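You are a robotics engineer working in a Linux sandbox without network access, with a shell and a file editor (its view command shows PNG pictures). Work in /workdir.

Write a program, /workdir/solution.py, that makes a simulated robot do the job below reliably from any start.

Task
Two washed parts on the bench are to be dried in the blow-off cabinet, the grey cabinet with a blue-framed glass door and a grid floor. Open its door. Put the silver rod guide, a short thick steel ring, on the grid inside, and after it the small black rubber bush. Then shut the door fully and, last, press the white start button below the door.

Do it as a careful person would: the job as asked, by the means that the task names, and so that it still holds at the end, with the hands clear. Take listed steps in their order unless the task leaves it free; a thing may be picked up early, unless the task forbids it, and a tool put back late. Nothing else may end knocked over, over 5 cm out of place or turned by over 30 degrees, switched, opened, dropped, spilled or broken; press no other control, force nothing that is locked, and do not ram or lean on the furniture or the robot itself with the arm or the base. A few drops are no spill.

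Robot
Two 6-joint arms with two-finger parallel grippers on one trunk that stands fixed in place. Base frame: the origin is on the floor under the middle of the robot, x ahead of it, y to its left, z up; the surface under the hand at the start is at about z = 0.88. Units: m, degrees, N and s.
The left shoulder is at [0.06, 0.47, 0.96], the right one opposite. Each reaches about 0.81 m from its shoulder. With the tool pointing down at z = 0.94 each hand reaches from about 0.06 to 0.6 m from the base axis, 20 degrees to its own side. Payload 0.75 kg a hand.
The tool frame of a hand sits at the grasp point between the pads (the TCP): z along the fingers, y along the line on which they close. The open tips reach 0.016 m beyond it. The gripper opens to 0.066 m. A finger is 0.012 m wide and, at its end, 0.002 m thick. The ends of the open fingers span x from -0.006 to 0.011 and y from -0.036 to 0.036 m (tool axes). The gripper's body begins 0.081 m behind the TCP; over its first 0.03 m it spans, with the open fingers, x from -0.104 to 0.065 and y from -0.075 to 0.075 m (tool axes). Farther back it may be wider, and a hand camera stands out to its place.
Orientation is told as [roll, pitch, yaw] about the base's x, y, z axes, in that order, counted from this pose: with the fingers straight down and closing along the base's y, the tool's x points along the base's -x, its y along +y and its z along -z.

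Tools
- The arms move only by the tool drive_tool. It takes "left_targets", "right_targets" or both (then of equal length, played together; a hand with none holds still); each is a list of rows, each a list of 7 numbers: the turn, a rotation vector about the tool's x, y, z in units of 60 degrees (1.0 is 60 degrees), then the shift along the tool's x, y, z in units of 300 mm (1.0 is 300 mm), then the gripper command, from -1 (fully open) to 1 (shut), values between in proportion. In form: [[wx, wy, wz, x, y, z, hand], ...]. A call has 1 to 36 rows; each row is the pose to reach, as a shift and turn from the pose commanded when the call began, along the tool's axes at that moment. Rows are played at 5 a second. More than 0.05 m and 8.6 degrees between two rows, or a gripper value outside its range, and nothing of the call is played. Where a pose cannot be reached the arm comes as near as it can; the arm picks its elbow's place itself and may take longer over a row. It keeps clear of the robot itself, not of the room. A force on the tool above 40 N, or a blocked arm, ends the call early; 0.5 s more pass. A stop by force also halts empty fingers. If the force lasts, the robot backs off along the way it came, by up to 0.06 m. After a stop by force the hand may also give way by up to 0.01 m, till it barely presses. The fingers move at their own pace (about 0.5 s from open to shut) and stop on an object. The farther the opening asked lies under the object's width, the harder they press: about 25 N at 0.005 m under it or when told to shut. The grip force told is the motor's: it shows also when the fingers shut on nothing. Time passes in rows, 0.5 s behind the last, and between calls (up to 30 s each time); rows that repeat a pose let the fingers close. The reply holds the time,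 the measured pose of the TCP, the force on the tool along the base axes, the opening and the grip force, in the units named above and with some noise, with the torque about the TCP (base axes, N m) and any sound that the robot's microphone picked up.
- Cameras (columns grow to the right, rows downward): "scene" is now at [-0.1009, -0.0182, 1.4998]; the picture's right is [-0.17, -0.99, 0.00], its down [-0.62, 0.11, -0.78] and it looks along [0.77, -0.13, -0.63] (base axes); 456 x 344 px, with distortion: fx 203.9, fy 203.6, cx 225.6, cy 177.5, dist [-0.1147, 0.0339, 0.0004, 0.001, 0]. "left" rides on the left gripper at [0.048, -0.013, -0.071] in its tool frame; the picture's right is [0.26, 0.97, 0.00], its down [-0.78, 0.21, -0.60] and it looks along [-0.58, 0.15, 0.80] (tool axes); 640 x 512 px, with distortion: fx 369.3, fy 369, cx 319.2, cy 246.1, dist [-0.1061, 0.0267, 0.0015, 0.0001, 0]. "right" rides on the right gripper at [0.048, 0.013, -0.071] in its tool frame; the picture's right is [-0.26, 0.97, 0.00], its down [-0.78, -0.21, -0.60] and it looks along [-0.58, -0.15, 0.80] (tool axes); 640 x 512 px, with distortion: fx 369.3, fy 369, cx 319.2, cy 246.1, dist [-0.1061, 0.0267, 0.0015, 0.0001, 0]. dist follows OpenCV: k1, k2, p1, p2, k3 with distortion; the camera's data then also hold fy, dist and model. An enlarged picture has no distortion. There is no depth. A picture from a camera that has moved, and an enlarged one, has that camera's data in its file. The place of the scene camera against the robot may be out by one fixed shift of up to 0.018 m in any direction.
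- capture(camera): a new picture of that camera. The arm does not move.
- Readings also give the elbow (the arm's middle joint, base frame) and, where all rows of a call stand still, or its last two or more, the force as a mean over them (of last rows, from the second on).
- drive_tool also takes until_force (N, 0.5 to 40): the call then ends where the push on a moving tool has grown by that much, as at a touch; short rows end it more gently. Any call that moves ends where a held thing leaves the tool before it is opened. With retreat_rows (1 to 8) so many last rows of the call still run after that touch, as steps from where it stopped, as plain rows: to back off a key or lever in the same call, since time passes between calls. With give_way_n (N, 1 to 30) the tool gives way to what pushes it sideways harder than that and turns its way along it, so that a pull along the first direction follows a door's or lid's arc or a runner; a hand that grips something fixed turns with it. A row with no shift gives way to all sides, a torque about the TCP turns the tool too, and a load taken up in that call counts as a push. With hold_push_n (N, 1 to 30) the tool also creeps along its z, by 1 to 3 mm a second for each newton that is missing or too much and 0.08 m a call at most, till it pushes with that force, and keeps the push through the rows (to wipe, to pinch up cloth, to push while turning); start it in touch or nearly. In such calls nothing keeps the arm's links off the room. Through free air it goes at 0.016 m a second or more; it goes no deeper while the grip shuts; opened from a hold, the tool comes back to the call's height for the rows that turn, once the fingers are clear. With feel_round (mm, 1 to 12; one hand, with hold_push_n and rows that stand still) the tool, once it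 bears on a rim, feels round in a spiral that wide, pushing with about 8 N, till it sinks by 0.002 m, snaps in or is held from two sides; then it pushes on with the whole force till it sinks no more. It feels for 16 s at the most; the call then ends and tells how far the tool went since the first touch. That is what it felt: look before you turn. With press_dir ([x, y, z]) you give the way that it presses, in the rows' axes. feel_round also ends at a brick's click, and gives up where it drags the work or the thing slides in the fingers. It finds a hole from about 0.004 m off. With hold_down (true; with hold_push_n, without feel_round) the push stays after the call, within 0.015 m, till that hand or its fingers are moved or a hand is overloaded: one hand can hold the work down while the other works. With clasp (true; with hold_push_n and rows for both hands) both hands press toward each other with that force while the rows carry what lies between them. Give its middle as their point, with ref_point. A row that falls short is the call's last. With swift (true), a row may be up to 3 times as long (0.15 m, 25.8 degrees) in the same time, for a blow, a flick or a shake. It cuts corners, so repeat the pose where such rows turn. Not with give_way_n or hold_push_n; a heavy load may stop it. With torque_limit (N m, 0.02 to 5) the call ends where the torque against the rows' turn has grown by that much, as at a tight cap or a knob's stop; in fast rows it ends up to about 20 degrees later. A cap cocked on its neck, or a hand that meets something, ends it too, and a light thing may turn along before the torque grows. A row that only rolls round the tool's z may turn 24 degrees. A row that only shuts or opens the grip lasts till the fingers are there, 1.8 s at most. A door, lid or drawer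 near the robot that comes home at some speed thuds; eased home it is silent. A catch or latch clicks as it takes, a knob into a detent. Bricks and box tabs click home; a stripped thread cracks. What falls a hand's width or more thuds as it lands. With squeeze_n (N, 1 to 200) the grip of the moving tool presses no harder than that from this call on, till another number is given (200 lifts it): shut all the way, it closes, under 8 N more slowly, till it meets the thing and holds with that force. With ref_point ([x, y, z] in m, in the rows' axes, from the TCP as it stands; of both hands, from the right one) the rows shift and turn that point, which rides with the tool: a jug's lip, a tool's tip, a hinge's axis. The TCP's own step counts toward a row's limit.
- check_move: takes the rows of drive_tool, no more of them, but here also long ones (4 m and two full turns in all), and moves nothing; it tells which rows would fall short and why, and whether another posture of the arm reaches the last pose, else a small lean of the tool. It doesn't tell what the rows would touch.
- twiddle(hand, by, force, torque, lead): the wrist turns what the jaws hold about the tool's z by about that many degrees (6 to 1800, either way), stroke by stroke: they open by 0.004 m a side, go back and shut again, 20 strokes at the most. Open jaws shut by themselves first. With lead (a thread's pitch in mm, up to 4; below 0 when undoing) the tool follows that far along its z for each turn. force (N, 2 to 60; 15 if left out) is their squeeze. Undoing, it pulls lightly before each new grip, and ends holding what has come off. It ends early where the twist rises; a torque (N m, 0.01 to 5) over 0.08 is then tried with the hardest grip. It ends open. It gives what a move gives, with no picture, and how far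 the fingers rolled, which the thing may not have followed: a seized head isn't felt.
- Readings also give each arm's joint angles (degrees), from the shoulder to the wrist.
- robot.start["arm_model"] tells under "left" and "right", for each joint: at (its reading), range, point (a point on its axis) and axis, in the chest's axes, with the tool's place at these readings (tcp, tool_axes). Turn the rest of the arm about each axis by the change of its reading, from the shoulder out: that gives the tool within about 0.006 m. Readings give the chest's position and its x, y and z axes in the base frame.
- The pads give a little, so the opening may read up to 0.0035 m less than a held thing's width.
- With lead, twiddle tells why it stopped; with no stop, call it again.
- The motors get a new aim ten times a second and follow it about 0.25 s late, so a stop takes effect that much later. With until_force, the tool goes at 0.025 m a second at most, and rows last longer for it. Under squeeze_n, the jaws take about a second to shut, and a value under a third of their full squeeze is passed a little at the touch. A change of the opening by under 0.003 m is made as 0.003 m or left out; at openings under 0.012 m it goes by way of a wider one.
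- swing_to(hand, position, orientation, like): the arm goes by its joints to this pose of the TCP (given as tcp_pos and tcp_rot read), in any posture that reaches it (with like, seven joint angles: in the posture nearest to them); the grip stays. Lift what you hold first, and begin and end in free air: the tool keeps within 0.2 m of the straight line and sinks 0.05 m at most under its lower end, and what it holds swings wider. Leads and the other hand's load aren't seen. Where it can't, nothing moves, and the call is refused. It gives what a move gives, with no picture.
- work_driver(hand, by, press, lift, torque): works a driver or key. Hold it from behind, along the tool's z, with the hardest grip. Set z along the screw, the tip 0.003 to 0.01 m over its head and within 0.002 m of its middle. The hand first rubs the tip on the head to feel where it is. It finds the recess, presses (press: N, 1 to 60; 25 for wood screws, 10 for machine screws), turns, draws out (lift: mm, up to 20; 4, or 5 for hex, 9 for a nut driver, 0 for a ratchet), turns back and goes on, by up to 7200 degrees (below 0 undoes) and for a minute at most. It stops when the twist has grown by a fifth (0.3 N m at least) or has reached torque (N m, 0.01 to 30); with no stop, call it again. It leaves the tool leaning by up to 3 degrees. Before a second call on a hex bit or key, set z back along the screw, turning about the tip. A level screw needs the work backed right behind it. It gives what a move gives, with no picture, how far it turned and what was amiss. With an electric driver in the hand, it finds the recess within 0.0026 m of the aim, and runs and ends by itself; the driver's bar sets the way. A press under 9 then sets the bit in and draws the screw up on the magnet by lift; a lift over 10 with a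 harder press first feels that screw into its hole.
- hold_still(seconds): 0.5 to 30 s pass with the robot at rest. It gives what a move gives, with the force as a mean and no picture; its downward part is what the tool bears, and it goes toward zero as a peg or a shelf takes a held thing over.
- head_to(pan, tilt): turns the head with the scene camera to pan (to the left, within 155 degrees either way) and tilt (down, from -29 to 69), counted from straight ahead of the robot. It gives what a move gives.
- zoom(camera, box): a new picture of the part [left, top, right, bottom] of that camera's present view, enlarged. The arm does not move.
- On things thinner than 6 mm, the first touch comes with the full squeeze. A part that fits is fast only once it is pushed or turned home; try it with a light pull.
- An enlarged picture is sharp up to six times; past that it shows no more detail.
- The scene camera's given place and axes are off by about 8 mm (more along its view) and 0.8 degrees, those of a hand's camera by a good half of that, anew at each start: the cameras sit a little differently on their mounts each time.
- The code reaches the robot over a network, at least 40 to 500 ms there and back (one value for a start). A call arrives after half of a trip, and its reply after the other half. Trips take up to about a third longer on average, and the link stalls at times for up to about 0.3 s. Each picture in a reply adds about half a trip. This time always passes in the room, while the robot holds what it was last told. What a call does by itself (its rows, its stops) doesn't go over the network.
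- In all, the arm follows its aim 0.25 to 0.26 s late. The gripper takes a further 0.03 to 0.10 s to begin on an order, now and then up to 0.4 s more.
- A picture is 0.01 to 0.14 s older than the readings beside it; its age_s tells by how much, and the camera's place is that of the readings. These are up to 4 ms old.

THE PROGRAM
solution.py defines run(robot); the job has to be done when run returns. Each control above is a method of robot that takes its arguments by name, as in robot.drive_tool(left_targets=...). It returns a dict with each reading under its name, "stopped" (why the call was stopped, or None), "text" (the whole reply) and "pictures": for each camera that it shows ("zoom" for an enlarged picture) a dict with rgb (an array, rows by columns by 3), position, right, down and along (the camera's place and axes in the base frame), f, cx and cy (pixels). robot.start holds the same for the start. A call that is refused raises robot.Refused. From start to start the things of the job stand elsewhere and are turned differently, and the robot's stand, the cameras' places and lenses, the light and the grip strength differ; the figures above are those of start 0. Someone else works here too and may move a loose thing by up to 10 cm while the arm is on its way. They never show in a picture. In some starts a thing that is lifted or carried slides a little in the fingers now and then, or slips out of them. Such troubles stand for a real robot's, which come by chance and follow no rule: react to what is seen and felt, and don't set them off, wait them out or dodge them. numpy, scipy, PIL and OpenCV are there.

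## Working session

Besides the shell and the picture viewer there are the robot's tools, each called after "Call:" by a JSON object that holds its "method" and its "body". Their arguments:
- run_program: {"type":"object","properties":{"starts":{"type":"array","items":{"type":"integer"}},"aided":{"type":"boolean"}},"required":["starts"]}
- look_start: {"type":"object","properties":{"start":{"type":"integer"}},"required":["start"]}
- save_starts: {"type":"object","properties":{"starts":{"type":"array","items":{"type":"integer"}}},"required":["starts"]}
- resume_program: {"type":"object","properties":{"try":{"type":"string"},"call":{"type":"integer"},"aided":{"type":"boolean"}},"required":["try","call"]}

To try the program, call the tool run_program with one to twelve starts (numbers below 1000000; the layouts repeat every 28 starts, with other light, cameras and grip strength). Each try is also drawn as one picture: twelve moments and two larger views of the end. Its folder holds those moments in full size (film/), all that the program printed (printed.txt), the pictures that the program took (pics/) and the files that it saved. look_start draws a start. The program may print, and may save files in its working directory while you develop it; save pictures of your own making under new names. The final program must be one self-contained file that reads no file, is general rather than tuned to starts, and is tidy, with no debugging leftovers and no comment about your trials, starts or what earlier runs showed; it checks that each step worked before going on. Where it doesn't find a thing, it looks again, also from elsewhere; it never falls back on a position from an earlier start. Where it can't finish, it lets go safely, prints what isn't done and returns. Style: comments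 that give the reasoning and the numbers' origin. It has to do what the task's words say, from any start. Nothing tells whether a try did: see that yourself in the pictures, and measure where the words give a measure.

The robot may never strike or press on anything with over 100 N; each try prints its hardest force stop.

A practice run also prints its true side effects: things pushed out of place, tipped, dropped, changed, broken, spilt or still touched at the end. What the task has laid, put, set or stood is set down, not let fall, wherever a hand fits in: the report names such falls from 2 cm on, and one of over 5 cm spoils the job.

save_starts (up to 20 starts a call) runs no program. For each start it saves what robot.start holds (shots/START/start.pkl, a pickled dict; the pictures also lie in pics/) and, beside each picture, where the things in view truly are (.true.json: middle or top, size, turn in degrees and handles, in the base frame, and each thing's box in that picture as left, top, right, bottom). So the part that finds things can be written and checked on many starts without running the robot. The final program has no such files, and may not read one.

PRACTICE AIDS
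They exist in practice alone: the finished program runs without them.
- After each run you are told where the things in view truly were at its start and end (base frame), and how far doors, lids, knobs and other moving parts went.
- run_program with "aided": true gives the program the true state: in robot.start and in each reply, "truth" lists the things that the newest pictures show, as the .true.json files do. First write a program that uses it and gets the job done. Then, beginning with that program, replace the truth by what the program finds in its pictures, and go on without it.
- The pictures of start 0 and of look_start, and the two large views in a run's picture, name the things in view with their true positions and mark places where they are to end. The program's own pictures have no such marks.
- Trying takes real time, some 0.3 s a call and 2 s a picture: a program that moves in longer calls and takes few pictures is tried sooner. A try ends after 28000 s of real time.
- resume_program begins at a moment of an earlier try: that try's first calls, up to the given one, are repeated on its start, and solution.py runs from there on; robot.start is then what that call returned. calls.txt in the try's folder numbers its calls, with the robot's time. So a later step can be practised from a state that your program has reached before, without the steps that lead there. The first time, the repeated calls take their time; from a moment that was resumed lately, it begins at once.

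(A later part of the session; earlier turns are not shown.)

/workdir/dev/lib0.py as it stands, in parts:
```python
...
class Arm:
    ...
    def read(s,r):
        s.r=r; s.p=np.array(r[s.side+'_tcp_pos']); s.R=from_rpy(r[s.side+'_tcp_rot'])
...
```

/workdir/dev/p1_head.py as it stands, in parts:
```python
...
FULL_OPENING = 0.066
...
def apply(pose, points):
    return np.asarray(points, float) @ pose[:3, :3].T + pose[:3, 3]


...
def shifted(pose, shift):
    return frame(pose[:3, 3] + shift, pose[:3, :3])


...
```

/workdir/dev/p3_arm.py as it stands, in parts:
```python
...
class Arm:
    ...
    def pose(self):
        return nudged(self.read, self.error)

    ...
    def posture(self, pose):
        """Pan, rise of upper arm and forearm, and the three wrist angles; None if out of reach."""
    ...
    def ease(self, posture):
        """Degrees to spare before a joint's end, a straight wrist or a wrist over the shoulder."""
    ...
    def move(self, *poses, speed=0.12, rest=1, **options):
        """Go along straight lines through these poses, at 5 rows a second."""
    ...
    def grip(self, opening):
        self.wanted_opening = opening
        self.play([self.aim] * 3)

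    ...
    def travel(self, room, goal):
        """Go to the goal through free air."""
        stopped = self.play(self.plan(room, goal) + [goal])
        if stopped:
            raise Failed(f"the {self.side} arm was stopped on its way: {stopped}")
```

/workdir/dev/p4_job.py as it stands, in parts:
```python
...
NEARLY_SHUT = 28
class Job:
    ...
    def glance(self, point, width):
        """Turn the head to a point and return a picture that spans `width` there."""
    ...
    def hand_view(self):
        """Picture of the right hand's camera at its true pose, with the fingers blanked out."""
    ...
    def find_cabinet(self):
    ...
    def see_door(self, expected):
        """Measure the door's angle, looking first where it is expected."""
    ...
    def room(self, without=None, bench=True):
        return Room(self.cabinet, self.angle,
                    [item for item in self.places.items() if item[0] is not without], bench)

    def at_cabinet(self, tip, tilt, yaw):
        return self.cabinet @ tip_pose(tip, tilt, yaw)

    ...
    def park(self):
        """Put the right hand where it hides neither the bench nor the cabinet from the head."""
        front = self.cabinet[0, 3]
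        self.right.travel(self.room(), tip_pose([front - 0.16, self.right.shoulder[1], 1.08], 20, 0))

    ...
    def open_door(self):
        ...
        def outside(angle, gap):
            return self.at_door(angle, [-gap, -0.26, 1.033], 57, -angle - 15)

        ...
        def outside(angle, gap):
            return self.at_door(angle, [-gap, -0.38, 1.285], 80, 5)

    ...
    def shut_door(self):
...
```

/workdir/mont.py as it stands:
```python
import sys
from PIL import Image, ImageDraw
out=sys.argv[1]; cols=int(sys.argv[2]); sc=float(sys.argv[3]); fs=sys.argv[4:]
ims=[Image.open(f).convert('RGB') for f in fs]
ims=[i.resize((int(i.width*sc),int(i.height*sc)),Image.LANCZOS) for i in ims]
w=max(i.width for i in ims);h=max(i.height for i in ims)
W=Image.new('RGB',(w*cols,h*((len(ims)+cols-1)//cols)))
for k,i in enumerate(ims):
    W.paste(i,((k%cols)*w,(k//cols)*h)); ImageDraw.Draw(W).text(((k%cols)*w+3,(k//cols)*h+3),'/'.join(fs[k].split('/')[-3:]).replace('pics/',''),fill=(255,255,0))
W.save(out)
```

```bash
cd /workdir/dev; cat p4_job.py; echo ------; cat e2.py; echo ------; cat wrap.py; echo -----; cat fake.py
```

```text
# -------------------------------------------------------------------------------- the job

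AJAR = 42       # the handle is pulled this far; beyond it the wrist would near the head's post
WIDE_OPEN = 92
NEARLY_SHUT = 28


class Job:
    def __init__(self, robot):
        self.robot = robot
        self.right, self.left = Arm(robot, "right"), Arm(robot, "left")
        self.cabinet, self.angle = None, 0.0
        self.places = {}                # where each part was last seen
        self.head_fix = np.eye(3)       # turn of the scene camera on its mount
        self.head_lift = np.zeros(3)
        self.mount_fix, self.mount_share = np.eye(4), 0.0
        self.mount = None               # the right hand's camera in its tool frame

    # -- looking

    def glance(self, point, width):
        """Turn the head to a point and return a picture that spans `width` there."""
        start = self.robot.start["pictures"]["scene"]
        offset = point[:2] - HEAD_POST
        ahead = np.linalg.norm(offset) - np.linalg.norm(start["position"][:2] - HEAD_POST)
        below = start["position"][2] - point[2]
        self.robot.head_to(pan=float(np.degrees(np.arctan2(offset[1], offset[0]))),
                           tilt=float(np.clip(np.degrees(np.arctan2(below, ahead)), -25, 68)))
        size = np.array(start["rgb"].shape[1::-1])
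        half = start["f"] * width / 2 / np.hypot(ahead, below) * size / size[0]
        view = self.enlarge("scene", np.array([start["cx"], start["cy"]]), half, size)
        view.pose = frame(view.pose[:3, 3] + self.head_lift, view.pose[:3, :3] @ self.head_fix)
        return view

    def enlarge(self, camera, centre, half, size):
        box = np.r_[np.maximum(centre - half, 0), np.minimum(centre + half, size)]
        reply = self.robot.zoom(camera=camera, box=[int(edge) for edge in box])
        return View(reply["pictures"]["zoom"])

    def hand_view(self):
        """Picture of the right hand's camera at its true pose, with the fingers blanked out."""
        arm = self.right
        view = View(self.robot.capture(camera="right")["pictures"]["right"])
        if self.mount_share < 0.93 and arm.opening > FULL_OPENING - 0.001:
            self.calibrate_mount(view, arm.read)
        view.pose = arm.pose @ self.mount
        fingers = finger_points(arm.opening)
        fingers = fingers[fingers[:, 2] > -0.05]
        hidden = np.zeros(view.hidden.shape, np.uint8)
        for side in (-1, 1):
            pixels = view.project(fingers[side * fingers[:, 1] >= 0], self.mount)
            cv2.fillConvexPoly(hidden, cv2.convexHull(pixels.astype(np.int32)), 1)
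        view.hidden = cv2.dilate(hidden, np.ones((9, 9))) > 0
        return view

    def calibrate_mount(self, view, tool):
        view.pose = np.linalg.inv(tool) @ view.pose
        mount, share = fit_mount(view)
        if share >= self.mount_share:
            self.mount, self.mount_share = mount if share > 0.7 else view.pose, share

    def sight_cabinet(self, angle_spread=0.01):
        """Learn the right hand's error from its view of the cabinet. False if too little shows."""
        view = self.hand_view()
        camera, angle, count = fit_camera(view, self.cabinet, self.angle, angle_spread)
        error = difference(camera @ np.linalg.inv(self.mount), self.right.read)
        if count < 30 or np.linalg.norm(error[:3]) > 0.06 or np.linalg.norm(error[3:]) > 10:
            return False
        self.right.error, self.angle = error, angle
        return True

    def find_cabinet(self):
        view = View(self.robot.start["pictures"]["scene"])
        for pan, tilt in ((0, 38), (-25, 35), (25, 35), (0, 25), (None, None)):
            rough, support = search_cabinet(view)
            if support > 0.6:
                close = self.glance(apply(rough, [0, -0.208, 1.1]), 0.75)
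                self.cabinet, camera, share = fit_cabinet(close, rough)
                if share > 0.6:
                    self.head_lift = camera[:3, 3] - close.pose[:3, 3]
                    self.head_fix = close.pose[:3, :3].T @ camera[:3, :3]
                    self.calibrate_mount(View(self.robot.start["pictures"]["right"]),
                                         self.right.read)
                    return
            if pan is not None:
                self.robot.head_to(pan=pan, tilt=tilt)
                view = View(self.robot.capture(camera="scene")["pictures"]["scene"])
        raise Failed("the cabinet with the blue door is not in sight")

    def see_door(self, expected):
        """Measure the door's angle, looking first where it is expected."""
        for guess, width in ((expected, 0.8), (45, 1.2), (0, 0.8), (90, 1.2)):
            view = self.glance(apply(swung(self.cabinet, guess), [0, -0.21, 1.13]), width)
            angle, share = fit_door(view, self.cabinet, np.arange(0, 111, 1.0))
            if share > 0.3:
                self.angle = angle
                return angle
        raise Failed("the door's outline cannot be made out")

    # -- moving about

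    def room(self, without=None, bench=True):
        return Room(self.cabinet, self.angle,
                    [item for item in self.places.items() if item[0] is not without], bench)

    def at_cabinet(self, tip, tilt, yaw):
        return self.cabinet @ tip_pose(tip, tilt, yaw)

    def at_door(self, angle, tip, tilt, yaw):
        """Like at_cabinet, but the tip (not the yaw) is given in the frame of the opened door."""
        return self.at_cabinet(turn("z", -angle) @ tip, tilt, yaw)

    def park(self):
        """Put the right hand where it hides neither the bench nor the cabinet from the head."""
        front = self.cabinet[0, 3]
        self.right.travel(self.room(), tip_pose([front - 0.16, self.right.shoulder[1], 1.08], 20, 0))

    # -- the door

    def pull_handle(self):
        arm = self.right

        def on_handle(angle):
            # The bar lies 14 mm behind the fingertips. The hand keeps its heading while the
            # round bar turns between the pads, as the wrist could not follow the door round.
            yaw = 20 - 0.25 * angle
            tip = turn("z", -angle) @ HANDLE + 0.014 * turn("z", yaw)[:, 0]
            return self.at_cabinet(tip, 62, yaw)

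        arm.grip(FULL_OPENING)
        arm.travel(self.room(), backed(on_handle(self.angle), 0.13))
        spread = 0.01 if self.angle < 1 else 2
        self.sight_cabinet(spread)
        arm.move(backed(on_handle(self.angle), 0.07))
        self.sight_cabinet(spread)
        arm.wanted_opening = 0.045
        arm.settle(on_handle(self.angle), 0.004)
        arm.grip(0)
        if 0.006 < arm.opening < 0.018:
            arm.move(*map(on_handle, np.linspace(self.angle, self.angle + 6, 4)[1:]), speed=0.03)
            arm.move(*map(on_handle, np.linspace(self.angle + 6, AJAR, 10)[1:]), speed=0.08)
        arm.grip(0.036)
        arm.move(backed(arm.aim, 0.07), speed=0.08)
        self.see_door(AJAR)

    def push_open(self):
        """Reach round the door's free edge and push its frame from the inside."""
        arm = self.right

        def behind(angle, gap, radius=0.388):
            return self.at_door(angle, [DOOR[0][1] + gap, -radius, 1.16], 62, 75 + angle / 10)

        arm.grip(0)
        arm.travel(self.room(), self.at_door(self.angle, [-0.02, -0.5, 1.16], 55, 50))
        arm.travel(self.room(), behind(self.angle, 0.045))
        arm.move(*(behind(angle, 0) for angle in np.linspace(self.angle, WIDE_OPEN - 6, 12)),
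                 behind(WIDE_OPEN - 5, 0), speed=0.07, rest=0)
        arm.move(behind(WIDE_OPEN, 0), speed=0.03)
        arm.move(behind(WIDE_OPEN, 0.07))
        self.angle = WIDE_OPEN
        self.park()
        self.see_door(WIDE_OPEN)

    def open_door(self):
        for _ in range(5):
            if self.angle < 30:
                self.pull_handle()
            else:
                self.push_open()
            if self.angle > WIDE_OPEN - 10:
                return
        raise Failed(f"the door stays at {self.angle:.0f} degrees")

    def swing_back(self):
        """Push the open door back with the left hand, which is on its outer side."""
        arm, home = self.left, self.left.aim

        def outside(angle, gap):
            return self.at_door(angle, [-gap, -0.26, 1.033], 57, -angle - 15)

        arm.grip(0)
        arm.travel(self.room(), outside(self.angle, 0.05))
        arm.move(*(outside(angle, 0) for angle in np.linspace(self.angle, NEARLY_SHUT + 6, 14)),
                 speed=0.05, rest=0)
        arm.move(outside(NEARLY_SHUT, 0), speed=0.02)
        arm.move(outside(NEARLY_SHUT, 0.06))
        self.angle = NEARLY_SHUT
        arm.travel(self.room(), home)
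        self.see_door(NEARLY_SHUT)

    def press_home(self):
        """Push the door shut at its top corner, with the tool nearly level and so at its stiffest."""
        arm = self.right

        def outside(angle, gap):
            return self.at_door(angle, [-gap, -0.38, 1.285], 80, 5)

        arm.grip(0)
        arm.travel(self.room(), outside(self.angle, 0.05))
        arm.move(*(outside(angle, 0) for angle in np.linspace(self.angle, min(self.angle, 4), 8)),
                 speed=0.06, rest=0)
        arm.move(outside(0, 0.01), speed=0.02, rest=0)
        for gap in (0, -0.005, -0.01, -0.015, -0.02):
            if arm.move(outside(0, gap), speed=0.02, rest=2):
                break
        arm.move(outside(0, 0.08))
        self.angle = 0
        self.park()
        self.see_door(0)

    def shut_door(self):
        for _ in range(5):
            if self.angle > NEARLY_SHUT + 12:
                self.swing_back()
            else:
                self.press_home()
                if self.angle < 0.8:
                    return
        raise Failed(f"the door stays open by {self.angle:.1f} degrees")


------
def run(robot):
    job=Job(robot); job.find_cabinet(); job.open_door()
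    job.glance(apply(job.cabinet,[0.1,-0.208,1.12]),0.6)
    job.right.grip(FULL_OPENING)
    job.right.travel(job.room(),job.at_cabinet([-0.12,-0.25,1.12],75,5)); job.hand_view()
    job.right.travel(job.room(),job.at_cabinet([-0.08,-0.25,1.07],40,30)); job.hand_view()
    job.glance(job.right.pose[:3,3]+[-0.05,-0.03,0.08],0.4)
    job.park()
    job.shut_door()
------

# ---- development wrapper
import pickle as _pk, sys as _sys
np.set_printoptions(precision=4,suppress=True,linewidth=200)
_TRUTH={}; _LOG=[]; _JOB=[]
class _Spy:
    def __init__(s,r): s._r=r; s.start=r.start; s.Refused=r.Refused; s.n=0; s._t(r.start)
    def _t(s,r):
        for t in r.get('truth') or []: _TRUTH[t['name']]=t
    def __getattr__(s,name):
        f=getattr(s._r,name)
        def call(**kw):
            r=f(**kw); s.n+=1; s._t(r)
            fr=_sys._getframe(1); names=[]
            while fr and len(names)<5: names.append(fr.f_code.co_name); fr=fr.f_back
            names='<'.join(n for n in names if n not in('play','run','_main','<module>','call'))[:44]
            extra={a:b for a,b in r.items() if not a.startswith(('left_','right_','chest','head','time','text','pict','truth','stopped')) and 'joints allow' not in a and 'cx and cy' not in a}
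            if name=='drive_tool':
                k='left' if 'left_targets' in kw else 'right'; j=r[k+'_joint angles']; lag=''
                if _JOB:
                    a=getattr(_JOB[0],k); row=np.array(kw[k+'_targets'][-1]); c=a.command@frame(row[3:6]*.3,rotvec(row[:3]*60))
                    d=difference(frame(r[k+'_tcp_pos'],tool_axes(*r[k+'_tcp_rot'])),c); lag=f'lag {(d[:3]*1000).round().astype(int)} {np.linalg.norm(d[3:]):.1f}'
                print(f"#{s.n} {r['time_s']} {names} {k[0]}{len(kw[k+'_targets'])} p{np.round(r[k+'_tcp_pos'],3)} {lag} F{np.round(r[k+'_wrist_force']).astype(int)} o{r[k+'_opening']*1000:.1f} g{r[k+'_gripper_force']:.0f} J{np.round(j[:2]+j[3:]).astype(int)}",('STOP '+str(r['stopped'])) if r['stopped'] else '',extra or '')
            elif extra or r.get('stopped'): print(f'#{s.n}',name,extra,r.get('stopped'))
            for c,p in (r.get('pictures') or {}).items():
                J=_JOB[0] if _JOB else None
                _LOG.append(dict(n=s.n,who=names,cam=kw.get('camera'),pic=p,truth=dict(_TRUTH),state=J and dict(cabinet=J.cabinet,angle=J.angle,read=J.right.read,error=J.right.error.copy(),opening=J.right.opening,mount=J.mount,head_fix=J.head_fix,head_lift=J.head_lift,places={k.name:v for k,v in J.places.items()})))
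            return r
        return call
def _trace(obj,name,fmt):
    f=getattr(obj,name) if not isinstance(obj,dict) else obj[name]
    def g(*a,**k):
        r=f(*a,**k); print('   >',name,fmt(r,*a,**k)); return r
    if isinstance(obj,dict): obj[name]=g
    else: setattr(obj,name,g)
def _err(e): return f'{(e[:3]*1000).round(1)} {e[3:].round(1)}'
def _door(): return _TRUTH.get('blow-off cabinet door',{}).get('now')
def _cab(c):
    p=_TRUTH.get('blow-off cabinet door',{}).get('pivot'); return f'{c[:2,3]} yaw {rotvec_of(c[:3,:3])[2]:.2f} true {p}'
def _rel(part,pose):
    if pose is None: return 'none'
    J=_JOB[0]; q=apply(np.linalg.inv(J.cabinet),pose[:3,3]); t=_TRUTH.get('test bush' if part.dark else 'wet rod guide'); p=_TRUTH.get('blow-off cabinet door',{}).get('pivot')
    return f'{part.name} rel {q.round(4)} up {pose[2,2]:.2f}'+(f' off {((q-(np.array(t["centre"])-[p[0],p[1],0]))*1000).round(1)} tilt {t.get("tilt")}' if t and p else '')
_trace(globals(),'fit_cabinet',lambda r,*a:f'{_cab(r[0])} share {r[2]:.2f}')
_trace(globals(),'fit_mount',lambda r,v:f'{_err(difference(r[0],v.pose))} share {r[1]:.2f}')
_trace(globals(),'fit_door',lambda r,*a:f'{r[0]:.2f} share {r[1]:.2f} true {_door()}')
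_trace(globals(),'fit_camera',lambda r,*a:f'{_err(difference(r[0]@np.linalg.inv(_JOB[0].mount),_JOB[0].right.read))} angle {r[1]:.1f} n {r[2]}')
_trace(globals(),'match_part',lambda r,v,part,*a,**k:f'{_rel(part,r[0])} score {r[1]:.2f}')
_trace(globals(),'refine_part',lambda r,v,part,*a,**k:_rel(part,r))
_init=Job.__init__
def _ji(s,r): _init(s,r); _JOB[:]=[s]
Job.__init__=_ji
_main=run
def run(robot):
    _TRUTH.clear(); _LOG.clear(); _JOB.clear()
    try: _main(_Spy(robot))
    finally: _pk.dump(_LOG,open('log.pkl','wb'))
-----
# kinematic stand-in: checks reach and clearance of the planned moves offline
import pickle,json,sys,time
exec(''.join(open(f).read() for f in ('p1_head.py','p2_vision.py','p3_arm.py','p4_job.py')))
np.set_printoptions(precision=3,suppress=True,linewidth=200)
class Fake:
    class Refused(Exception): pass
    def __init__(s,n):
        s.start=pickle.load(open(f'/workdir/shots/{n}/start.pkl','rb')); s.r=dict(s.start); s.stats={}
    def drive_tool(s,**kw):
        k='left' if 'left_targets' in kw else 'right'; a=getattr(s.job,k); prev=a.command
        fr=sys._getframe(1); names=[]
        while fr and len(names)<4: names.append(fr.f_code.co_name); fr=fr.f_back
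        key='<'.join(names[1:3])+':'+str(sys._getframe(3).f_lineno if names[2] in('settle',) else sys._getframe(2).f_lineno)
        for row in kw[k+'_targets']:
            row=np.array(row); c=a.command@frame(row[3:6]*.3,rotvec(row[:3]*60)); d=difference(c,prev); prev=c
            assert np.linalg.norm(d[:3])<=.05 and np.linalg.norm(d[3:])<=8.6,(key,d)
            q=a.posture(c); e=a.ease(q); cl=a.clearance(s.job.room(),q) if q is not None and names[1]=='travel' else 1
            st=s.stats.setdefault(key,[99,1,0,None]); st[2]+=1; st[1]=min(st[1],cl)
            if e<st[0]: st[0]=e; st[3]=q
        rpy=Rotation.from_matrix(c[:3,:3]@np.diag([-1,1,-1])).as_euler('xyz',degrees=True)
        s.r=dict(s.r,**{k+'_tcp_pos':c[:3,3],k+'_tcp_rot':rpy,k+'_opening':max((1-row[6])*.033,s.hold)}); return s.r
def make(n):
    T={t['name']:t for c in('scene','right') for t in json.load(open(f'/workdir/shots/{n}/pics/000_{c}.true.json'))['things']}
    f=Fake(n); f.hold=0; j=Job(f); f.job=j; j.cabinet=frame([*T['blow-off cabinet door']['pivot'][:2],0])
    j.sight_cabinet=lambda *a:True
    def see(e): j.angle=e; return e
    j.see_door=see
    return f,j,T
if __name__=='__main__':
  for n in map(int,sys.argv[1:]):
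    f,j,T=make(n); t=time.time(); f.hold=.012; j.pull_handle(); f.hold=0; j.push_open(); j.shut_door(); print('start',n,j.cabinet[:2,3],round(time.time()-t,1))
    for k,(e,c,r,q) in f.stats.items():
        if e<15 or c<.022 or r>30: print('  ',k,'ease',round(e),'clear',round(c,3),'rows',r,q if q is None else q.round())
```

```bash
cd /workdir/dev; python3 - <<'E'
s=open('p4_job.py').read()
old=s[s.index("        arm.grip(0)\n        arm.travel(self.room(), outside(self.angle, 0.05))\n        arm.move(*(outside(angle, 0) for angle in np.linspace(self.angle, NEARLY_SHUT + 6"):s.index("    def press_home")]
new='''        # It goes as far as it reaches with ease, but leaves the catch to the right hand.
        end = next((angle for angle in range(12, NEARLY_SHUT, 2)
                    if arm.ease(arm.posture(outside(angle, 0))) > 20), NEARLY_SHUT)
        arm.grip(0)
        arm.travel(self.room(), outside(self.angle, 0.05))
        arm.move(*(outside(angle, 0) for angle in np.linspace(self.angle, end + 6, 14)),
                 speed=0.05, rest=0)
        arm.move(outside(end, 0), speed=0.02)
        arm.move(outside(end, 0.06))
        self.angle = end
        arm.travel(self.room(), home)
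        self.see_door(end)

'''
s=s.replace(old,new); open('p4_job.py','w').write(s)
E
time python3 fake.py 0 1 3 6 7 17
```

```text
start 0 [0.475 0.058] 1.0
   move<pull_handle:633 ease 17 clear 1 rows 39 [117. 100.   7. -63. 109.  92.]
   travel<push_open:707 ease 3 clear 0.042 rows 52 [143. 136.  22. -58. 105.  73.]
   move<push_open:633 ease 22 clear 1 rows 38 [ 40. 124.  10.  44.  54. -51.]
   travel<park:707 ease 30 clear 0.04 rows 39 [85. 97.  0. -8. 30. 10.]
   travel<swing_back:707 ease 17 clear 0.035 rows 66 [  0.  98.  19.   0. 109.   0.]
   move<swing_back:633 ease 16 clear 1 rows 56 [-69.  68. -18. -16.  16.  18.]
   move<press_home:633 ease 33 clear 1 rows 51 [ 30.  97.  12. -50.  33.  49.]
start 1 [0.475 0.158] 1.1
   move<pull_handle:633 ease 24 clear 1 rows 39 [109.  82.   7. -63. 102.  89.]
   travel<push_open:707 ease 20 clear 0.038 rows 31 [ 27. 127.   6.  53.  61. -64.]
   move<push_open:633 ease 28 clear 1 rows 38 [84. 91. -0. -4. 28.  5.]
   travel<park:707 ease 23 clear 0.029 rows 50 [ 90.  88.  -6. -14.  23.  15.]
   travel<swing_back:707 ease 17 clear 0.03 rows 62 [ -0.  98.  19.   0. 109.  -0.]
   move<swing_back:633 ease 12 clear 1 rows 56 [-65.  79. -21.  -7.  12.   8.]
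   move<press_home:633 ease 46 clear 1 rows 44 [ 46.  85.  12. -64.  46.  63.]
start 3 [0.425 0.208] 2.5
   travel<pull_handle:707 ease 13 clear 0.026 rows 24 [ -0. 106.  22.  -0. 113.  -0.]
   move<pull_handle:633 ease 19 clear 1 rows 39 [114.  69.  10. -64. 107.  87.]
   move<push_open:633 ease 28 clear 1 rows 38 [85. 97.  0. -9. 28. 10.]
   travel<park:707 ease 10 clear 0.028 rows 64 [ -0. 131.  18.   0.  88.  -0.]
   travel<swing_back:707 ease 17 clear 0.029 rows 63 [  0.  98.  18.  -0. 109.   0.]
   move<swing_back:633 ease 11 clear 1 rows 56 [-70.  93. -22.   4.  11.  -4.]
   move<press_home:633 ease 45 clear 1 rows 44 [ 83.  89.  11. -78.  81.  77.]
start 6 [0.425 0.108] 4.3
   travel<pull_handle:707 ease 15 clear 0.041 rows 14 [ 57. 125.  23. -37.  62.  38.]
   move<pull_handle:633 ease 14 clear 1 rows 39 [121.  87.   6. -62. 112.  95.]
   grip<push_open:650 ease 14 clear 1 rows 3 [121.  87.   6. -62. 112.  95.]
   travel<push_open:707 ease 16 clear 0.036 rows 40 [  2. 129.   8.  60.  83. -77.]
   move<push_open:633 ease 22 clear 1 rows 38 [ 49. 124.  10.  37.  48. -42.]
   travel<park:707 ease 25 clear 0.036 rows 48 [ -0. 121.  12.   0.  82.  -0.]
   travel<swing_back:707 ease 12 clear 0.033 rows 74 [ -0. 116.  24.   0. 114.  -0.]
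   move<swing_back:633 ease 12 clear 1 rows 57 [-74.  80. -21.  -4.  12.   5.]
   move<press_home:633 ease 43 clear 1 rows 44 [ 68. 108.  14. -72.  67.  69.]
start 7 [0.475 0.108] 1.9
   move<pull_handle:633 ease 22 clear 1 rows 39 [113.  91.   6. -63. 104.  91.]
   travel<push_open:707 ease 14 clear 0.04 rows 36 [119. 128.  17. -50.  83.  64.]
   move<push_open:633 ease 28 clear 1 rows 38 [87. 91. -0. -8. 28.  9.]
   travel<park:707 ease 30 clear 0.041 rows 44 [86. 88. -0. -9. 30. 10.]
   travel<swing_back:707 ease 15 clear 0.036 rows 67 [  0. 107.  20.  -0. 111.   0.]
   move<swing_back:633 ease 14 clear 1 rows 57 [-67.  74. -20. -13.  14.  15.]
   move<press_home:633 ease 40 clear 1 rows 44 [ 39.  91.  11. -59.  40.  58.]
start 17 [0.425 0.158] 3.3
   travel<pull_handle:707 ease 13 clear 0.001 rows 19 [  0. 106.  22.   0. 113.   0.]
   move<pull_handle:633 ease 17 clear 1 rows 39 [117.  78.   7. -63. 109.  91.]
   travel<push_open:707 ease 7 clear 0.04 rows 29 [ 45. 136.  12.  39.  52. -44.]
   move<push_open:633 ease 30 clear 1 rows 38 [ 91.  98.   0. -18.  30.  20.]
   travel<park:707 ease 18 clear 0.029 rows 57 [ -0. 126.  16.   0.  86.  -0.]
   travel<swing_back:707 ease 12 clear 0.03 rows 68 [  0. 116.  24.  -0. 114.   0.]
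   move<swing_back:633 ease 11 clear 1 rows 56 [-72.  87. -22.  -5.  11.   5.]
   move<press_home:633 ease 47 clear 1 rows 44 [ 82.  98.  12. -77.  79.  76.]
real	0m14.499s
user	0m14.439s
sys	0m0.052s
```

```bash
cd /workdir/dev; cat > e2.py <<'E'
def run(robot):
    job=Job(robot); job.find_cabinet()
    job.right.move(shifted(job.right.aim,[-0.06,0,0]))
    job.open_door()
    job.glance(apply(job.cabinet,[0.1,-0.208,1.12]),0.6)
    job.right.grip(FULL_OPENING)
    job.right.travel(job.room(),job.at_cabinet([-0.12,-0.25,1.12],75,25)); job.hand_view()
    job.right.travel(job.room(),job.at_cabinet([-0.08,-0.25,1.07],40,30)); job.hand_view()
    job.glance(job.right.pose[:3,3]+[-0.05,-0.03,0.08],0.4)
    job.park()
    job.shut_door()
E
cat > mk.sh <<'E'
#!/bin/sh
cd /workdir/dev; cat p1_head.py p2_vision.py p3_arm.py p4_job.py $1 wrap.py > ../solution.py
E
chmod +x mk.sh; ./mk.sh e2.py
```

```text
(no output)
```

Call:
{"method": "run_program", "body": {"starts": [17], "aided": true}}

```text
start 17: the program ran to its end; ended at 141 s after 57 calls; force stops 1, the hardest at 40 N; side effects: none; picture: runs/005_start17/film.png
truly, at the start (base frame, m): blow-off cabinet door middle [0.433, -0.052, 1.162], turned to 0.0 degrees (shut 0.0, open 110.0); wet rod guide middle [0.398, -0.319, 0.891], turned 166.0 degrees; blow-off cabinet grid top [0.585, -0.05, 1.012], turned -90.0 degrees; test bush middle [0.319, -0.126, 0.895], turned -6.0 degrees; blow-off cabinet start button middle [0.418, -0.005, 0.915], slid to -0.0 (shut 0.0, open 0.004); venting drill guard door middle [0.434, -0.648, 1.264], turned to 0.0 degrees (shut 0.0, open 110.0); salt test coupon middle [0.395, 0.44, 0.921], turned -90.0 degrees; venting drill start button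 middle [0.418, -0.605, 0.915], slid to -0.0 (shut 0.0, open 0.004); salt spray chamber start button middle [0.32, 0.485, 0.83], slid to -0.0 (shut 0.0, open 0.004); salt spray chamber stop button middle [0.32, 0.395, 0.83], slid to -0.0 (shut 0.0, open 0.004); venting drill stop button middle [0.418, -0.695, 0.915], slid to -0.0 (shut 0.0, open 0.004); venting drill drill middle [0.595, -0.672, 1.08], turned to -0.0 degrees (shut 0.0, open 360.0); venting drill drill slide middle [0.595, -0.754, 1.077], slid to 0.0 (shut 0.0, open 0.036); air bench nuts drawer middle [0.476, -0.495, 0.747], slid to 0.0 (shut 0.0, open 0.352); salt spray chamber test time dial middle [0.311, 0.44, 0.71], turned to 0.0 degrees (shut 0.0, open 120.0)
truly, at the end (base frame, m): blow-off cabinet door middle [0.433, -0.052, 1.162], turned to -0.0 degrees (shut 0.0, open 110.0); wet rod guide middle [0.398, -0.319, 0.891], turned 166.0 degrees; blow-off cabinet grid top [0.585, -0.05, 1.012], turned -90.0 degrees; test bush middle [0.319, -0.126, 0.895], turned -6.0 degrees; blow-off cabinet start button middle [0.418, -0.005, 0.915], slid to -0.0 (shut 0.0, open 0.004); salt test coupon middle [0.395, 0.44, 0.921], turned -90.0 degrees; venting drill start button middle [0.418, -0.605, 0.915], slid to -0.0 (shut 0.0, open 0.004); venting drill guard door middle [0.434, -0.648, 1.264], turned to 0.0 degrees (shut 0.0, open 110.0); venting drill stop button middle [0.418, -0.695, 0.915], slid to -0.0 (shut 0.0, open 0.004); salt spray chamber start button middle [0.32, 0.485, 0.83], slid to -0.0 (shut 0.0, open 0.004); salt spray chamber stop button middle [0.32, 0.395, 0.83], slid to -0.0 (shut 0.0, open 0.004); venting drill drill middle [0.595, -0.672, 1.08], turned to -0.0 degrees (shut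 0.0, open 360.0); air bench nuts drawer middle [0.476, -0.495, 0.747], slid to 0.0 (shut 0.0, open 0.352); venting drill drill slide middle [0.595, -0.754, 1.077], slid to 0.0 (shut 0.0, open 0.036); salt spray chamber test time dial middle [0.311, 0.44, 0.71], turned to 0.0 degrees (shut 0.0, open 120.0)
truly, parts that move: blow-off cabinet door turns from 0 (shut) to 110 (open) degrees: 0 at the start, 0 to 93.4 on the way, -0 at the end; blow-off cabinet start button slides from 0 (shut) to 4 (open) mm: -0 at the start, -0 to -0 on the way, -0 at the end; venting drill guard door turns from 0 (shut) to 110 (open) degrees: 0 at the start, 0 to 0 on the way, 0 at the end; venting drill start button slides from 0 (shut) to 4 (open) mm: -0 at the start, -0 to -0 on the way, -0 at the end; salt spray chamber start button slides from 0 (shut) to 4 (open) mm: -0 at the start, -0 to -0 on the way, -0 at the end; salt spray chamber stop button slides from 0 (shut) to 4 (open) mm: -0 at the start, -0 to -0 on the way, -0 at the end; venting drill stop button slides from 0 (shut) to 4 (open) mm: -0 at the start, -0 to -0 on the way, -0 at the end; venting drill drill turns from 0 (shut) to 360 (open) degrees: -0 at the start, -0 to -0 on the way, -0 at the end
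g18 J[  24  -31  140   58   76 -103]  
#39 95.9 move<swing_back<shut_door l36 p[ 0.26  -0.038  1.04 ] lag [ 0  3 -4] 1.0 F[-2 14 -1] o0.0 g17 J[ 76   9 100 -52  27  63]  
#40 98.5 move<swing_back<shut_door l9 p[ 0.327 -0.079  1.039] lag [-1  1 -5] 0.9 F[-5 17 -3] o0.0 g17 J[ 74  25  76 -53  44  68]  
#41 100.8 move<swing_back<shut_door l8 p[ 0.352 -0.089  1.038] lag [-2  0 -6] 0.9 F[-7 21 -4] o0.0 g18 J[ 73  31  66 -52  50  68]  
#42 102.2 move<swing_back<shut_door l4 p[ 0.297 -0.079  1.018] lag [  2  -4 -26] 2.8 F[  6 -21  -2] o0.0 g17 J[ 79  28  75 -56  52  76]  
#43 112.4 travel<swing_back<shut_door l36 p[0.204 0.471 1.158] lag [ 4 -1 -1] 0.3 F[ 8 -2  8] o0.0 g17 J[  0 -36 103   0 114   0]  
#44 114.1 travel<swing_back<shut_door l5 p[0.297 0.471 1.157] lag [-3  0 -1] 0.3 F[-9  1 -9] o0.0 g18 J[  0 -20  92   0 109   0]  
   > fit_door 13.02 share 0.95 true 12.8
#47 117.5 grip<press_home<shut_door r3 p[ 0.279 -0.479  1.097] lag [-1 -1  1] 0.4 F[-1  0 -2] o0.0 g16 J[ -2 -37 117  -1  83  -2]  
#48 123.7 travel<press_home<shut_door r27 p[ 0.286 -0.207  1.288] lag [-2  0 -3] 0.9 F[ -5  -9 -10] o0.0 g16 J[ 82 -19  95 -74  82  72]  
#49 126.8 move<press_home<shut_door r12 p[ 0.393 -0.228  1.287] lag [-3  0 -3] 0.8 F[ -8  -8 -11] o0.0 g17 J[ 58 -16  92 -65  60  64]  {'heard': 'click'}
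#50 128.4 move<press_home<shut_door r5 p[ 0.41  -0.229  1.287] lag [-3  0 -4] 0.8 F[-10  -8 -11] o0.0 g16 J[ 55 -14  91 -64  57  62]  
#51 130.1 move<press_home<shut_door r5 p[ 0.417 -0.228  1.287] lag [-6  2 -4] 0.8 F[-17  -8  -8] o0.0 g16 J[ 54 -14  90 -63  56  61]  
#52 131.6 move<press_home<shut_door r4 p[ 0.417 -0.227  1.287] lag [-11   2  -4] 1.1 F[-31 -13 -13] o0.0 g16 J[ 54 -14  90 -62  56  61]  
#53 132.7 move<press_home<shut_door r4 p[ 0.416 -0.225  1.288] lag [-17   4  -3] 1.5 F[1 1 2] o0.0 g0 J[ 54 -14  90 -61  56  61] STOP stopped in row 2 (right hand): the force on the tool passed its limit at 40 N (the readings are from after the stop); the commanded pose is now the measured one {'stops so far': '1, the hardest at 40 N'}
#54 134.3 move<press_home<shut_door r5 p[ 0.346 -0.227  1.287] lag [ 3  2 -3] 0.6 F[ 8 10 10] o0.0 g0 J[ 68 -20  96 -69  69  67]  {'stops so far': '1, the hardest at 40 N'}
#55 139.3 travel<park<press_home<shut_door r21 p[ 0.278 -0.479  1.097] lag [-2 -2  0] 0.6 F[-5  1 -2] o0.0 g0 J[ -2 -38 117   0  83  -3]  {'stops so far': '1, the hardest at 40 N'}
#56 head_to {'stops so far': '1, the hardest at 40 N'} None
   > fit_door 0.30 share 0.93 true -0.0
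```

```bash
cd /workdir/runs/005_start17; head -70 printed.txt | cut -c1-200; ls pics
```

```text
   > fit_cabinet [0.4211 0.1593] yaw -0.68 true [0.425, 0.158, 1.004] share 0.88
   > fit_mount [-2.8 -0.2  3. ] [-0.4 -0.1 -0.5] share 0.78
#3 4.2 move r4 p[ 0.242 -0.47   1.157] lag [ 2  0 -1] 0.2 F[10  0  9] o66.1 g0 J[  0 -30  99   0 111   0]  
#4 5.5 grip<pull_handle<open_door r3 p[ 0.242 -0.47   1.157] lag [ 2  0 -1] 0.2 F[9 0 8] o66.1 g0 J[  0 -30  99   0 111   0]  
#5 11.1 travel<pull_handle<open_door r24 p[ 0.268 -0.275  1.228] lag [-3 -1 -5] 0.6 F[ -6  -7 -10] o66.1 g0 J[ 73 -39 111 -50  70  55]  
#6 capture {'taken': ''} None
   > fit_mount [-1.  3. -4.] [-0.8 -0.1  0.3] share 0.71
   > fit_camera [-33.7  11.    5.2] [ 2.5 -1.2 -0.2] angle -0.0 n 72
#7 13.3 move<pull_handle<open_door r5 p[ 0.352 -0.268  1.2  ] lag [-3 -1  1] 0.4 F[-4 -2 -1] o66.1 g0 J[ 49 -30 111 -36  50  39]  
#8 capture {'taken': ''} None
   > fit_mount [-1.6  4.3 -5. ] [-0.8 -0.1  0.6] share 0.85
   > fit_camera [-21.6   7.4  -0.2] [ 1.3 -3.3 -0.5] angle -0.0 n 37
#9 15.7 move<settle<pull_handle<open_door r6 p[ 0.397 -0.243  1.168] lag [-4  1 -4] 0.9 F[-9 -7 -9] o45.1 g0 J[ 44 -21 109 -32  42  37]  
#10 16.8 move<settle<pull_handle<open_door r2 p[ 0.402 -0.244  1.172] lag [-3  0 -4] 0.7 F[-11  -6 -10] o45.1 g0 J[ 43 -21 108 -30  42  36]  
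#11 18.3 grip<pull_handle<open_door r3 p[ 0.401 -0.24   1.172] lag [-4  3 -4] 0.6 F[-8 -4 -2] o8.4 g21 J[ 43 -21 108 -30  42  36]  
#12 21.1 move<pull_handle<open_door r11 p[ 0.364 -0.236  1.173] lag [4 1 1] 0.7 F[ 9  4 10] o8.4 g22 J[ 52 -24 111 -41  48  49]  
#13 25.7 move<pull_handle<open_door r19 p[ 0.149 -0.115  1.175] lag [ 2 -2  3] 1.0 F[  2 -13   0] o7.7 g21 J[104  -4  92 -60  96  90]  
#14 27.1 grip<pull_handle<open_door r3 p[ 0.147 -0.113  1.168] lag [ 0  1 -4] 0.9 F[ 3 -8 -6] o35.7 g0 J[104  -3  92 -59  96  90]  
#15 29.0 move<pull_handle<open_door r6 p[ 0.085 -0.123  1.199] lag [-1  0 -6] 1.0 F[  7 -12 -12] o35.7 g0 J[114  -1  83 -60 108  89]  
   > fit_door 41.74 share 0.86 true 42.4
#18 32.1 grip<push_open<open_door r3 p[ 0.085 -0.123  1.2  ] lag [-2  0 -4] 1.0 F[ 3 -4 -2] o0.0 g18 J[114  -1  82 -60 108  89]  
#19 34.4 travel<push_open<open_door r8 p[ 0.08  -0.209  1.168] lag [-3  3 -3] 1.4 F[-4  6  6] o0.0 g17 J[120 -37 116 -48  82  70]  
#20 39.2 travel<push_open<open_door r20 p[ 0.22  -0.189  1.165] lag [-3 -1 -5] 1.0 F[-6 -6 -8] o0.0 g17 J[ 40 -36 120  44  53 -51]  
#21 45.3 move<push_open<open_door r27 p[0.055 0.107 1.16 ] lag [  1  -1 -10] 1.6 F[  2 -18 -10] o0.0 g17 J[ 93   9  78 -13  35  18]  
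#22 47.3 move<push_open<open_door r7 p[0.05  0.143 1.159] lag [ -3   0 -11] 1.4 F[  1 -21 -11] o0.0 g17 J[ 93  17  67 -11  37  15]  
#23 48.8 move<push_open<open_door r4 p[0.05  0.079 1.149] lag [  1   7 -21] 2.7 F[ 0 19  7] o0.0 g17 J[ 94   4  86 -13  33  18]  
#24 56.9 travel<park<push_open<open_door r36 p[ 0.278 -0.478  1.098] lag [-2  0  1] 0.4 F[-3 -1  2] o0.0 g17 J[ -2 -38 117  -1  83  -2]  
   > fit_door 93.47 share 0.97 true 93.4
#29 62.9 grip r3 p[ 0.278 -0.478  1.097] lag [-1  0  1] 0.4 F[-2  0 -3] o65.5 g0 J[ -2 -38 117  -1  83  -2]  
#30 69.4 travel r28 p[ 0.304 -0.105  1.123] lag [-2 -3 -4] 1.1 F[ -4 -13  -4] o65.5 g0 J[ 76 -10 115 -78  49  93]  
#31 capture {'taken': ''} None
   > fit_mount [-2.9 -0.4  1.6] [-0.7 -0.1 -0.8] share 0.85
#32 72.4 travel r9 p[ 0.351 -0.103  1.08 ] lag [-2 -1 -4] 0.9 F[ -9 -13  -8] o65.5 g0 J[ 59   1  93 -20  56  36]  
#33 capture {'taken': ''} None
   > fit_mount [-0.9  3.2 -4.7] [-0.9 -0.   0.4] share 0.96
#36 80.2 travel<park r25 p[ 0.277 -0.478  1.094] lag [-3 -1 -2] 0.3 F[-8  3 -8] o65.5 g0 J[ -1 -38 118  -1  83  -2]  
#37 81.9 grip<swing_back<shut_door l3 p[0.3   0.471 1.158] lag [0 1 0] 0.2 F[ 2 -1  3] o0.0 g18 J[  0 -19  91   0 109   0]  
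#38 88.0 travel<swing_back<shut_door l27 p[0.171 0.24  1.04 ] lag [ 2  0 -4] 1.1 F[12 -2  2] o0.0 g18 J[  24  -31  140   58   76 -103]  
#39 95.9 move<swing_back<shut_door l36 p[ 0.26  -0.038  1.04 ] lag [ 0  3 -4] 1.0 F[-2 14 -1] o0.0 g17 J[ 76   9 100 -52  27  63]  
#40 98.5 move<swing_back<shut_door l9 p[ 0.327 -0.079  1.039] lag [-1  1 -5] 0.9 F[-5 17 -3] o0.0 g17 J[ 74  25  76 -53  44  68]  
#41 100.8 move<swing_back<shut_door l8 p[ 0.352 -0.089  1.038] lag [-2  0 -6] 0.9 F[-7 21 -4] o0.0 g18 J[ 73  31  66 -52  50  68]  
#42 102.2 move<swing_back<shut_door l4 p[ 0.297 -0.079  1.018] lag [  2  -4 -26] 2.8 F[  6 -21  -2] o0.0 g17 J[ 79  28  75 -56  52  76]  
#43 112.4 travel<swing_back<shut_door l36 p[0.204 0.471 1.158] lag [ 4 -1 -1] 0.3 F[ 8 -2  8] o0.0 g17 J[  0 -36 103   0 114   0]  
#44 114.1 travel<swing_back<shut_door l5 p[0.297 0.471 1.157] lag [-3  0 -1] 0.3 F[-9  1 -9] o0.0 g18 J[  0 -20  92   0 109   0]  
   > fit_door 13.02 share 0.95 true 12.8
#47 117.5 grip<press_home<shut_door r3 p[ 0.279 -0.479  1.097] lag [-1 -1  1] 0.4 F[-1  0 -2] o0.0 g16 J[ -2 -37 117  -1  83  -2]  
#48 123.7 travel<press_home<shut_door r27 p[ 0.286 -0.207  1.288] lag [-2  0 -3] 0.9 F[ -5  -9 -10] o0.0 g16 J[ 82 -19  95 -74  82  72]  
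#49 126.8 move<press_home<shut_door r12 p[ 0.393 -0.228  1.287] lag [-3  0 -3] 0.8 F[ -8  -8 -11] o0.0 g17 J[ 58 -16  92 -65  60  64]  {'heard': 'click'}
#50 128.4 move<press_home<shut_door r5 p[ 0.41  -0.229  1.287] lag [-3  0 -4] 0.8 F[-10  -8 -11] o0.0 g16 J[ 55 -14  91 -64  57  62]  
#51 130.1 move<press_home<shut_door r5 p[ 0.417 -0.228  1.287] lag [-6  2 -4] 0.8 F[-17  -8  -8] o0.0 g16 J[ 54 -14  90 -63  56  61]  
#52 131.6 move<press_home<shut_door r4 p[ 0.417 -0.227  1.287] lag [-11   2  -4] 1.1 F[-31 -13 -13] o0.0 g16 J[ 54 -14  90 -62  56  61]  
#53 132.7 move<press_home<shut_door r4 p[ 0.416 -0.225  1.288] lag [-17   4  -3] 1.5 F[1 1 2] o0.0 g0 J[ 54 -14  90 -61  56  61] STOP stopped in row 2 (right hand): the force on the tool passed its li
#54 134.3 move<press_home<shut_door r5 p[ 0.346 -0.227  1.287] lag [ 3  2 -3] 0.6 F[ 8 10 10] o0.0 g0 J[ 68 -20  96 -69  69  67]  {'stops so far': '1, the hardest at 40 N'}
#55 139.3 travel<park<press_home<shut_door r21 p[ 0.278 -0.479  1.097] lag [-2 -2  0] 0.6 F[-5  1 -2] o0.0 g0 J[ -2 -38 117   0  83  -3]  {'stops so far': '1, the hardest at 40 N'}
#56 head_to {'stops so far': '1, the hardest at 40 N'} None
   > fit_door 0.30 share 0.93 true -0.0
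000_left.json
000_left.png
000_right.json
000_right.png
000_scene.json
000_scene.png
002_zoom.json
002_zoom.png
008_right.json
008_right.png
010_right.json
010_right.png
021_zoom.json
021_zoom.png
034_zoom.json
034_zoom.png
036_zoom.json
036_zoom.png
041_right.json
041_right.png
043_right.json
043_right.png
045_zoom.json
045_zoom.png
061_zoom.json
061_zoom.png
075_zoom.json
075_zoom.png
```

View /workdir/runs/005_start17/film.png

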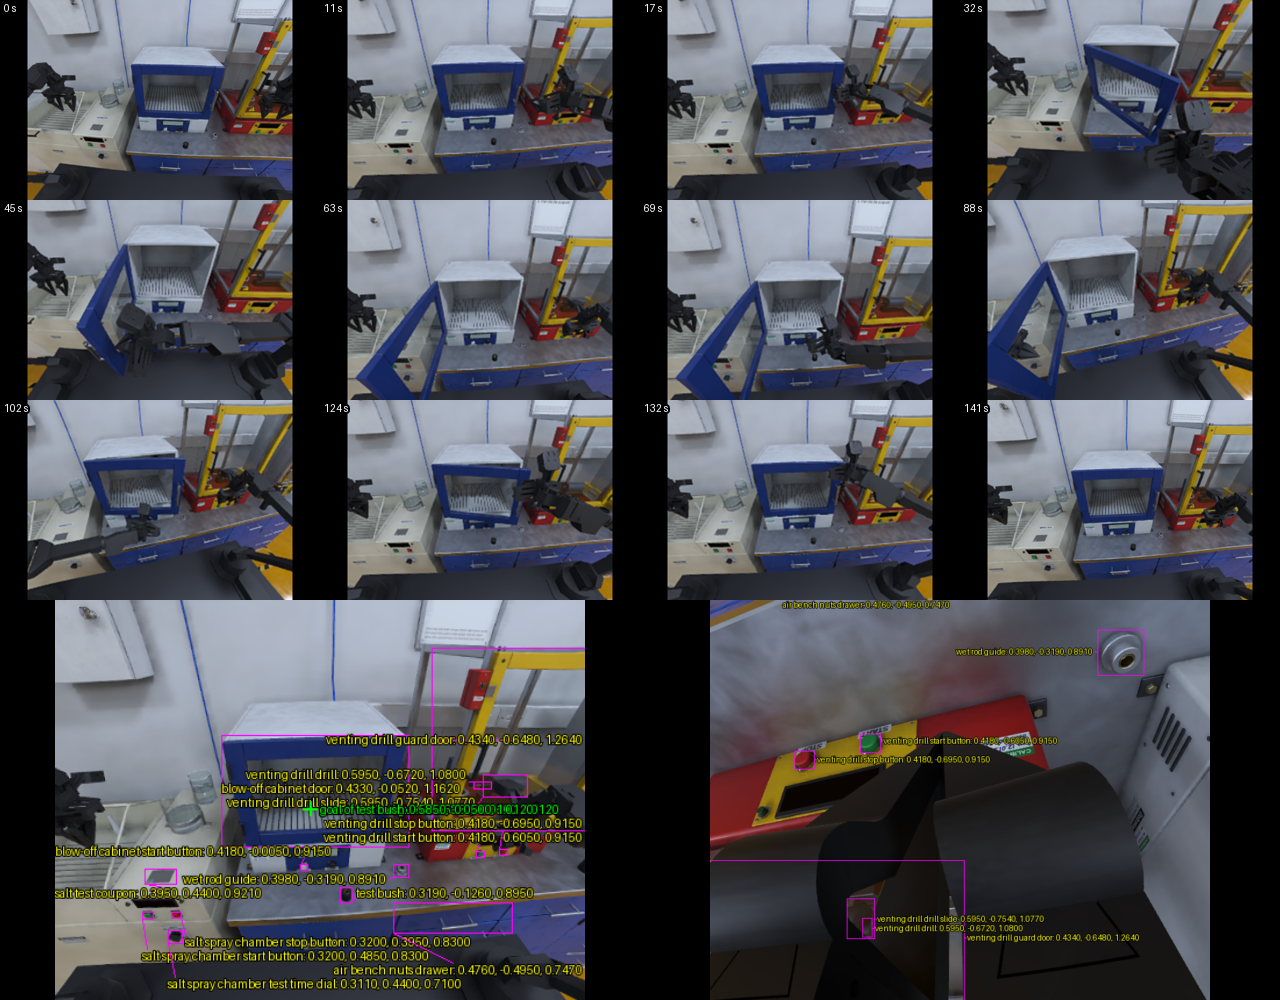

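```bash
cd /workdir/runs/005_start17/pics; python3 /workdir/mont.py /tmp/m.png 3 1 008_right.png 010_right.png 041_right.png 043_right.png 036_zoom.png 045_zoom.png
```

```text
(no output)
```

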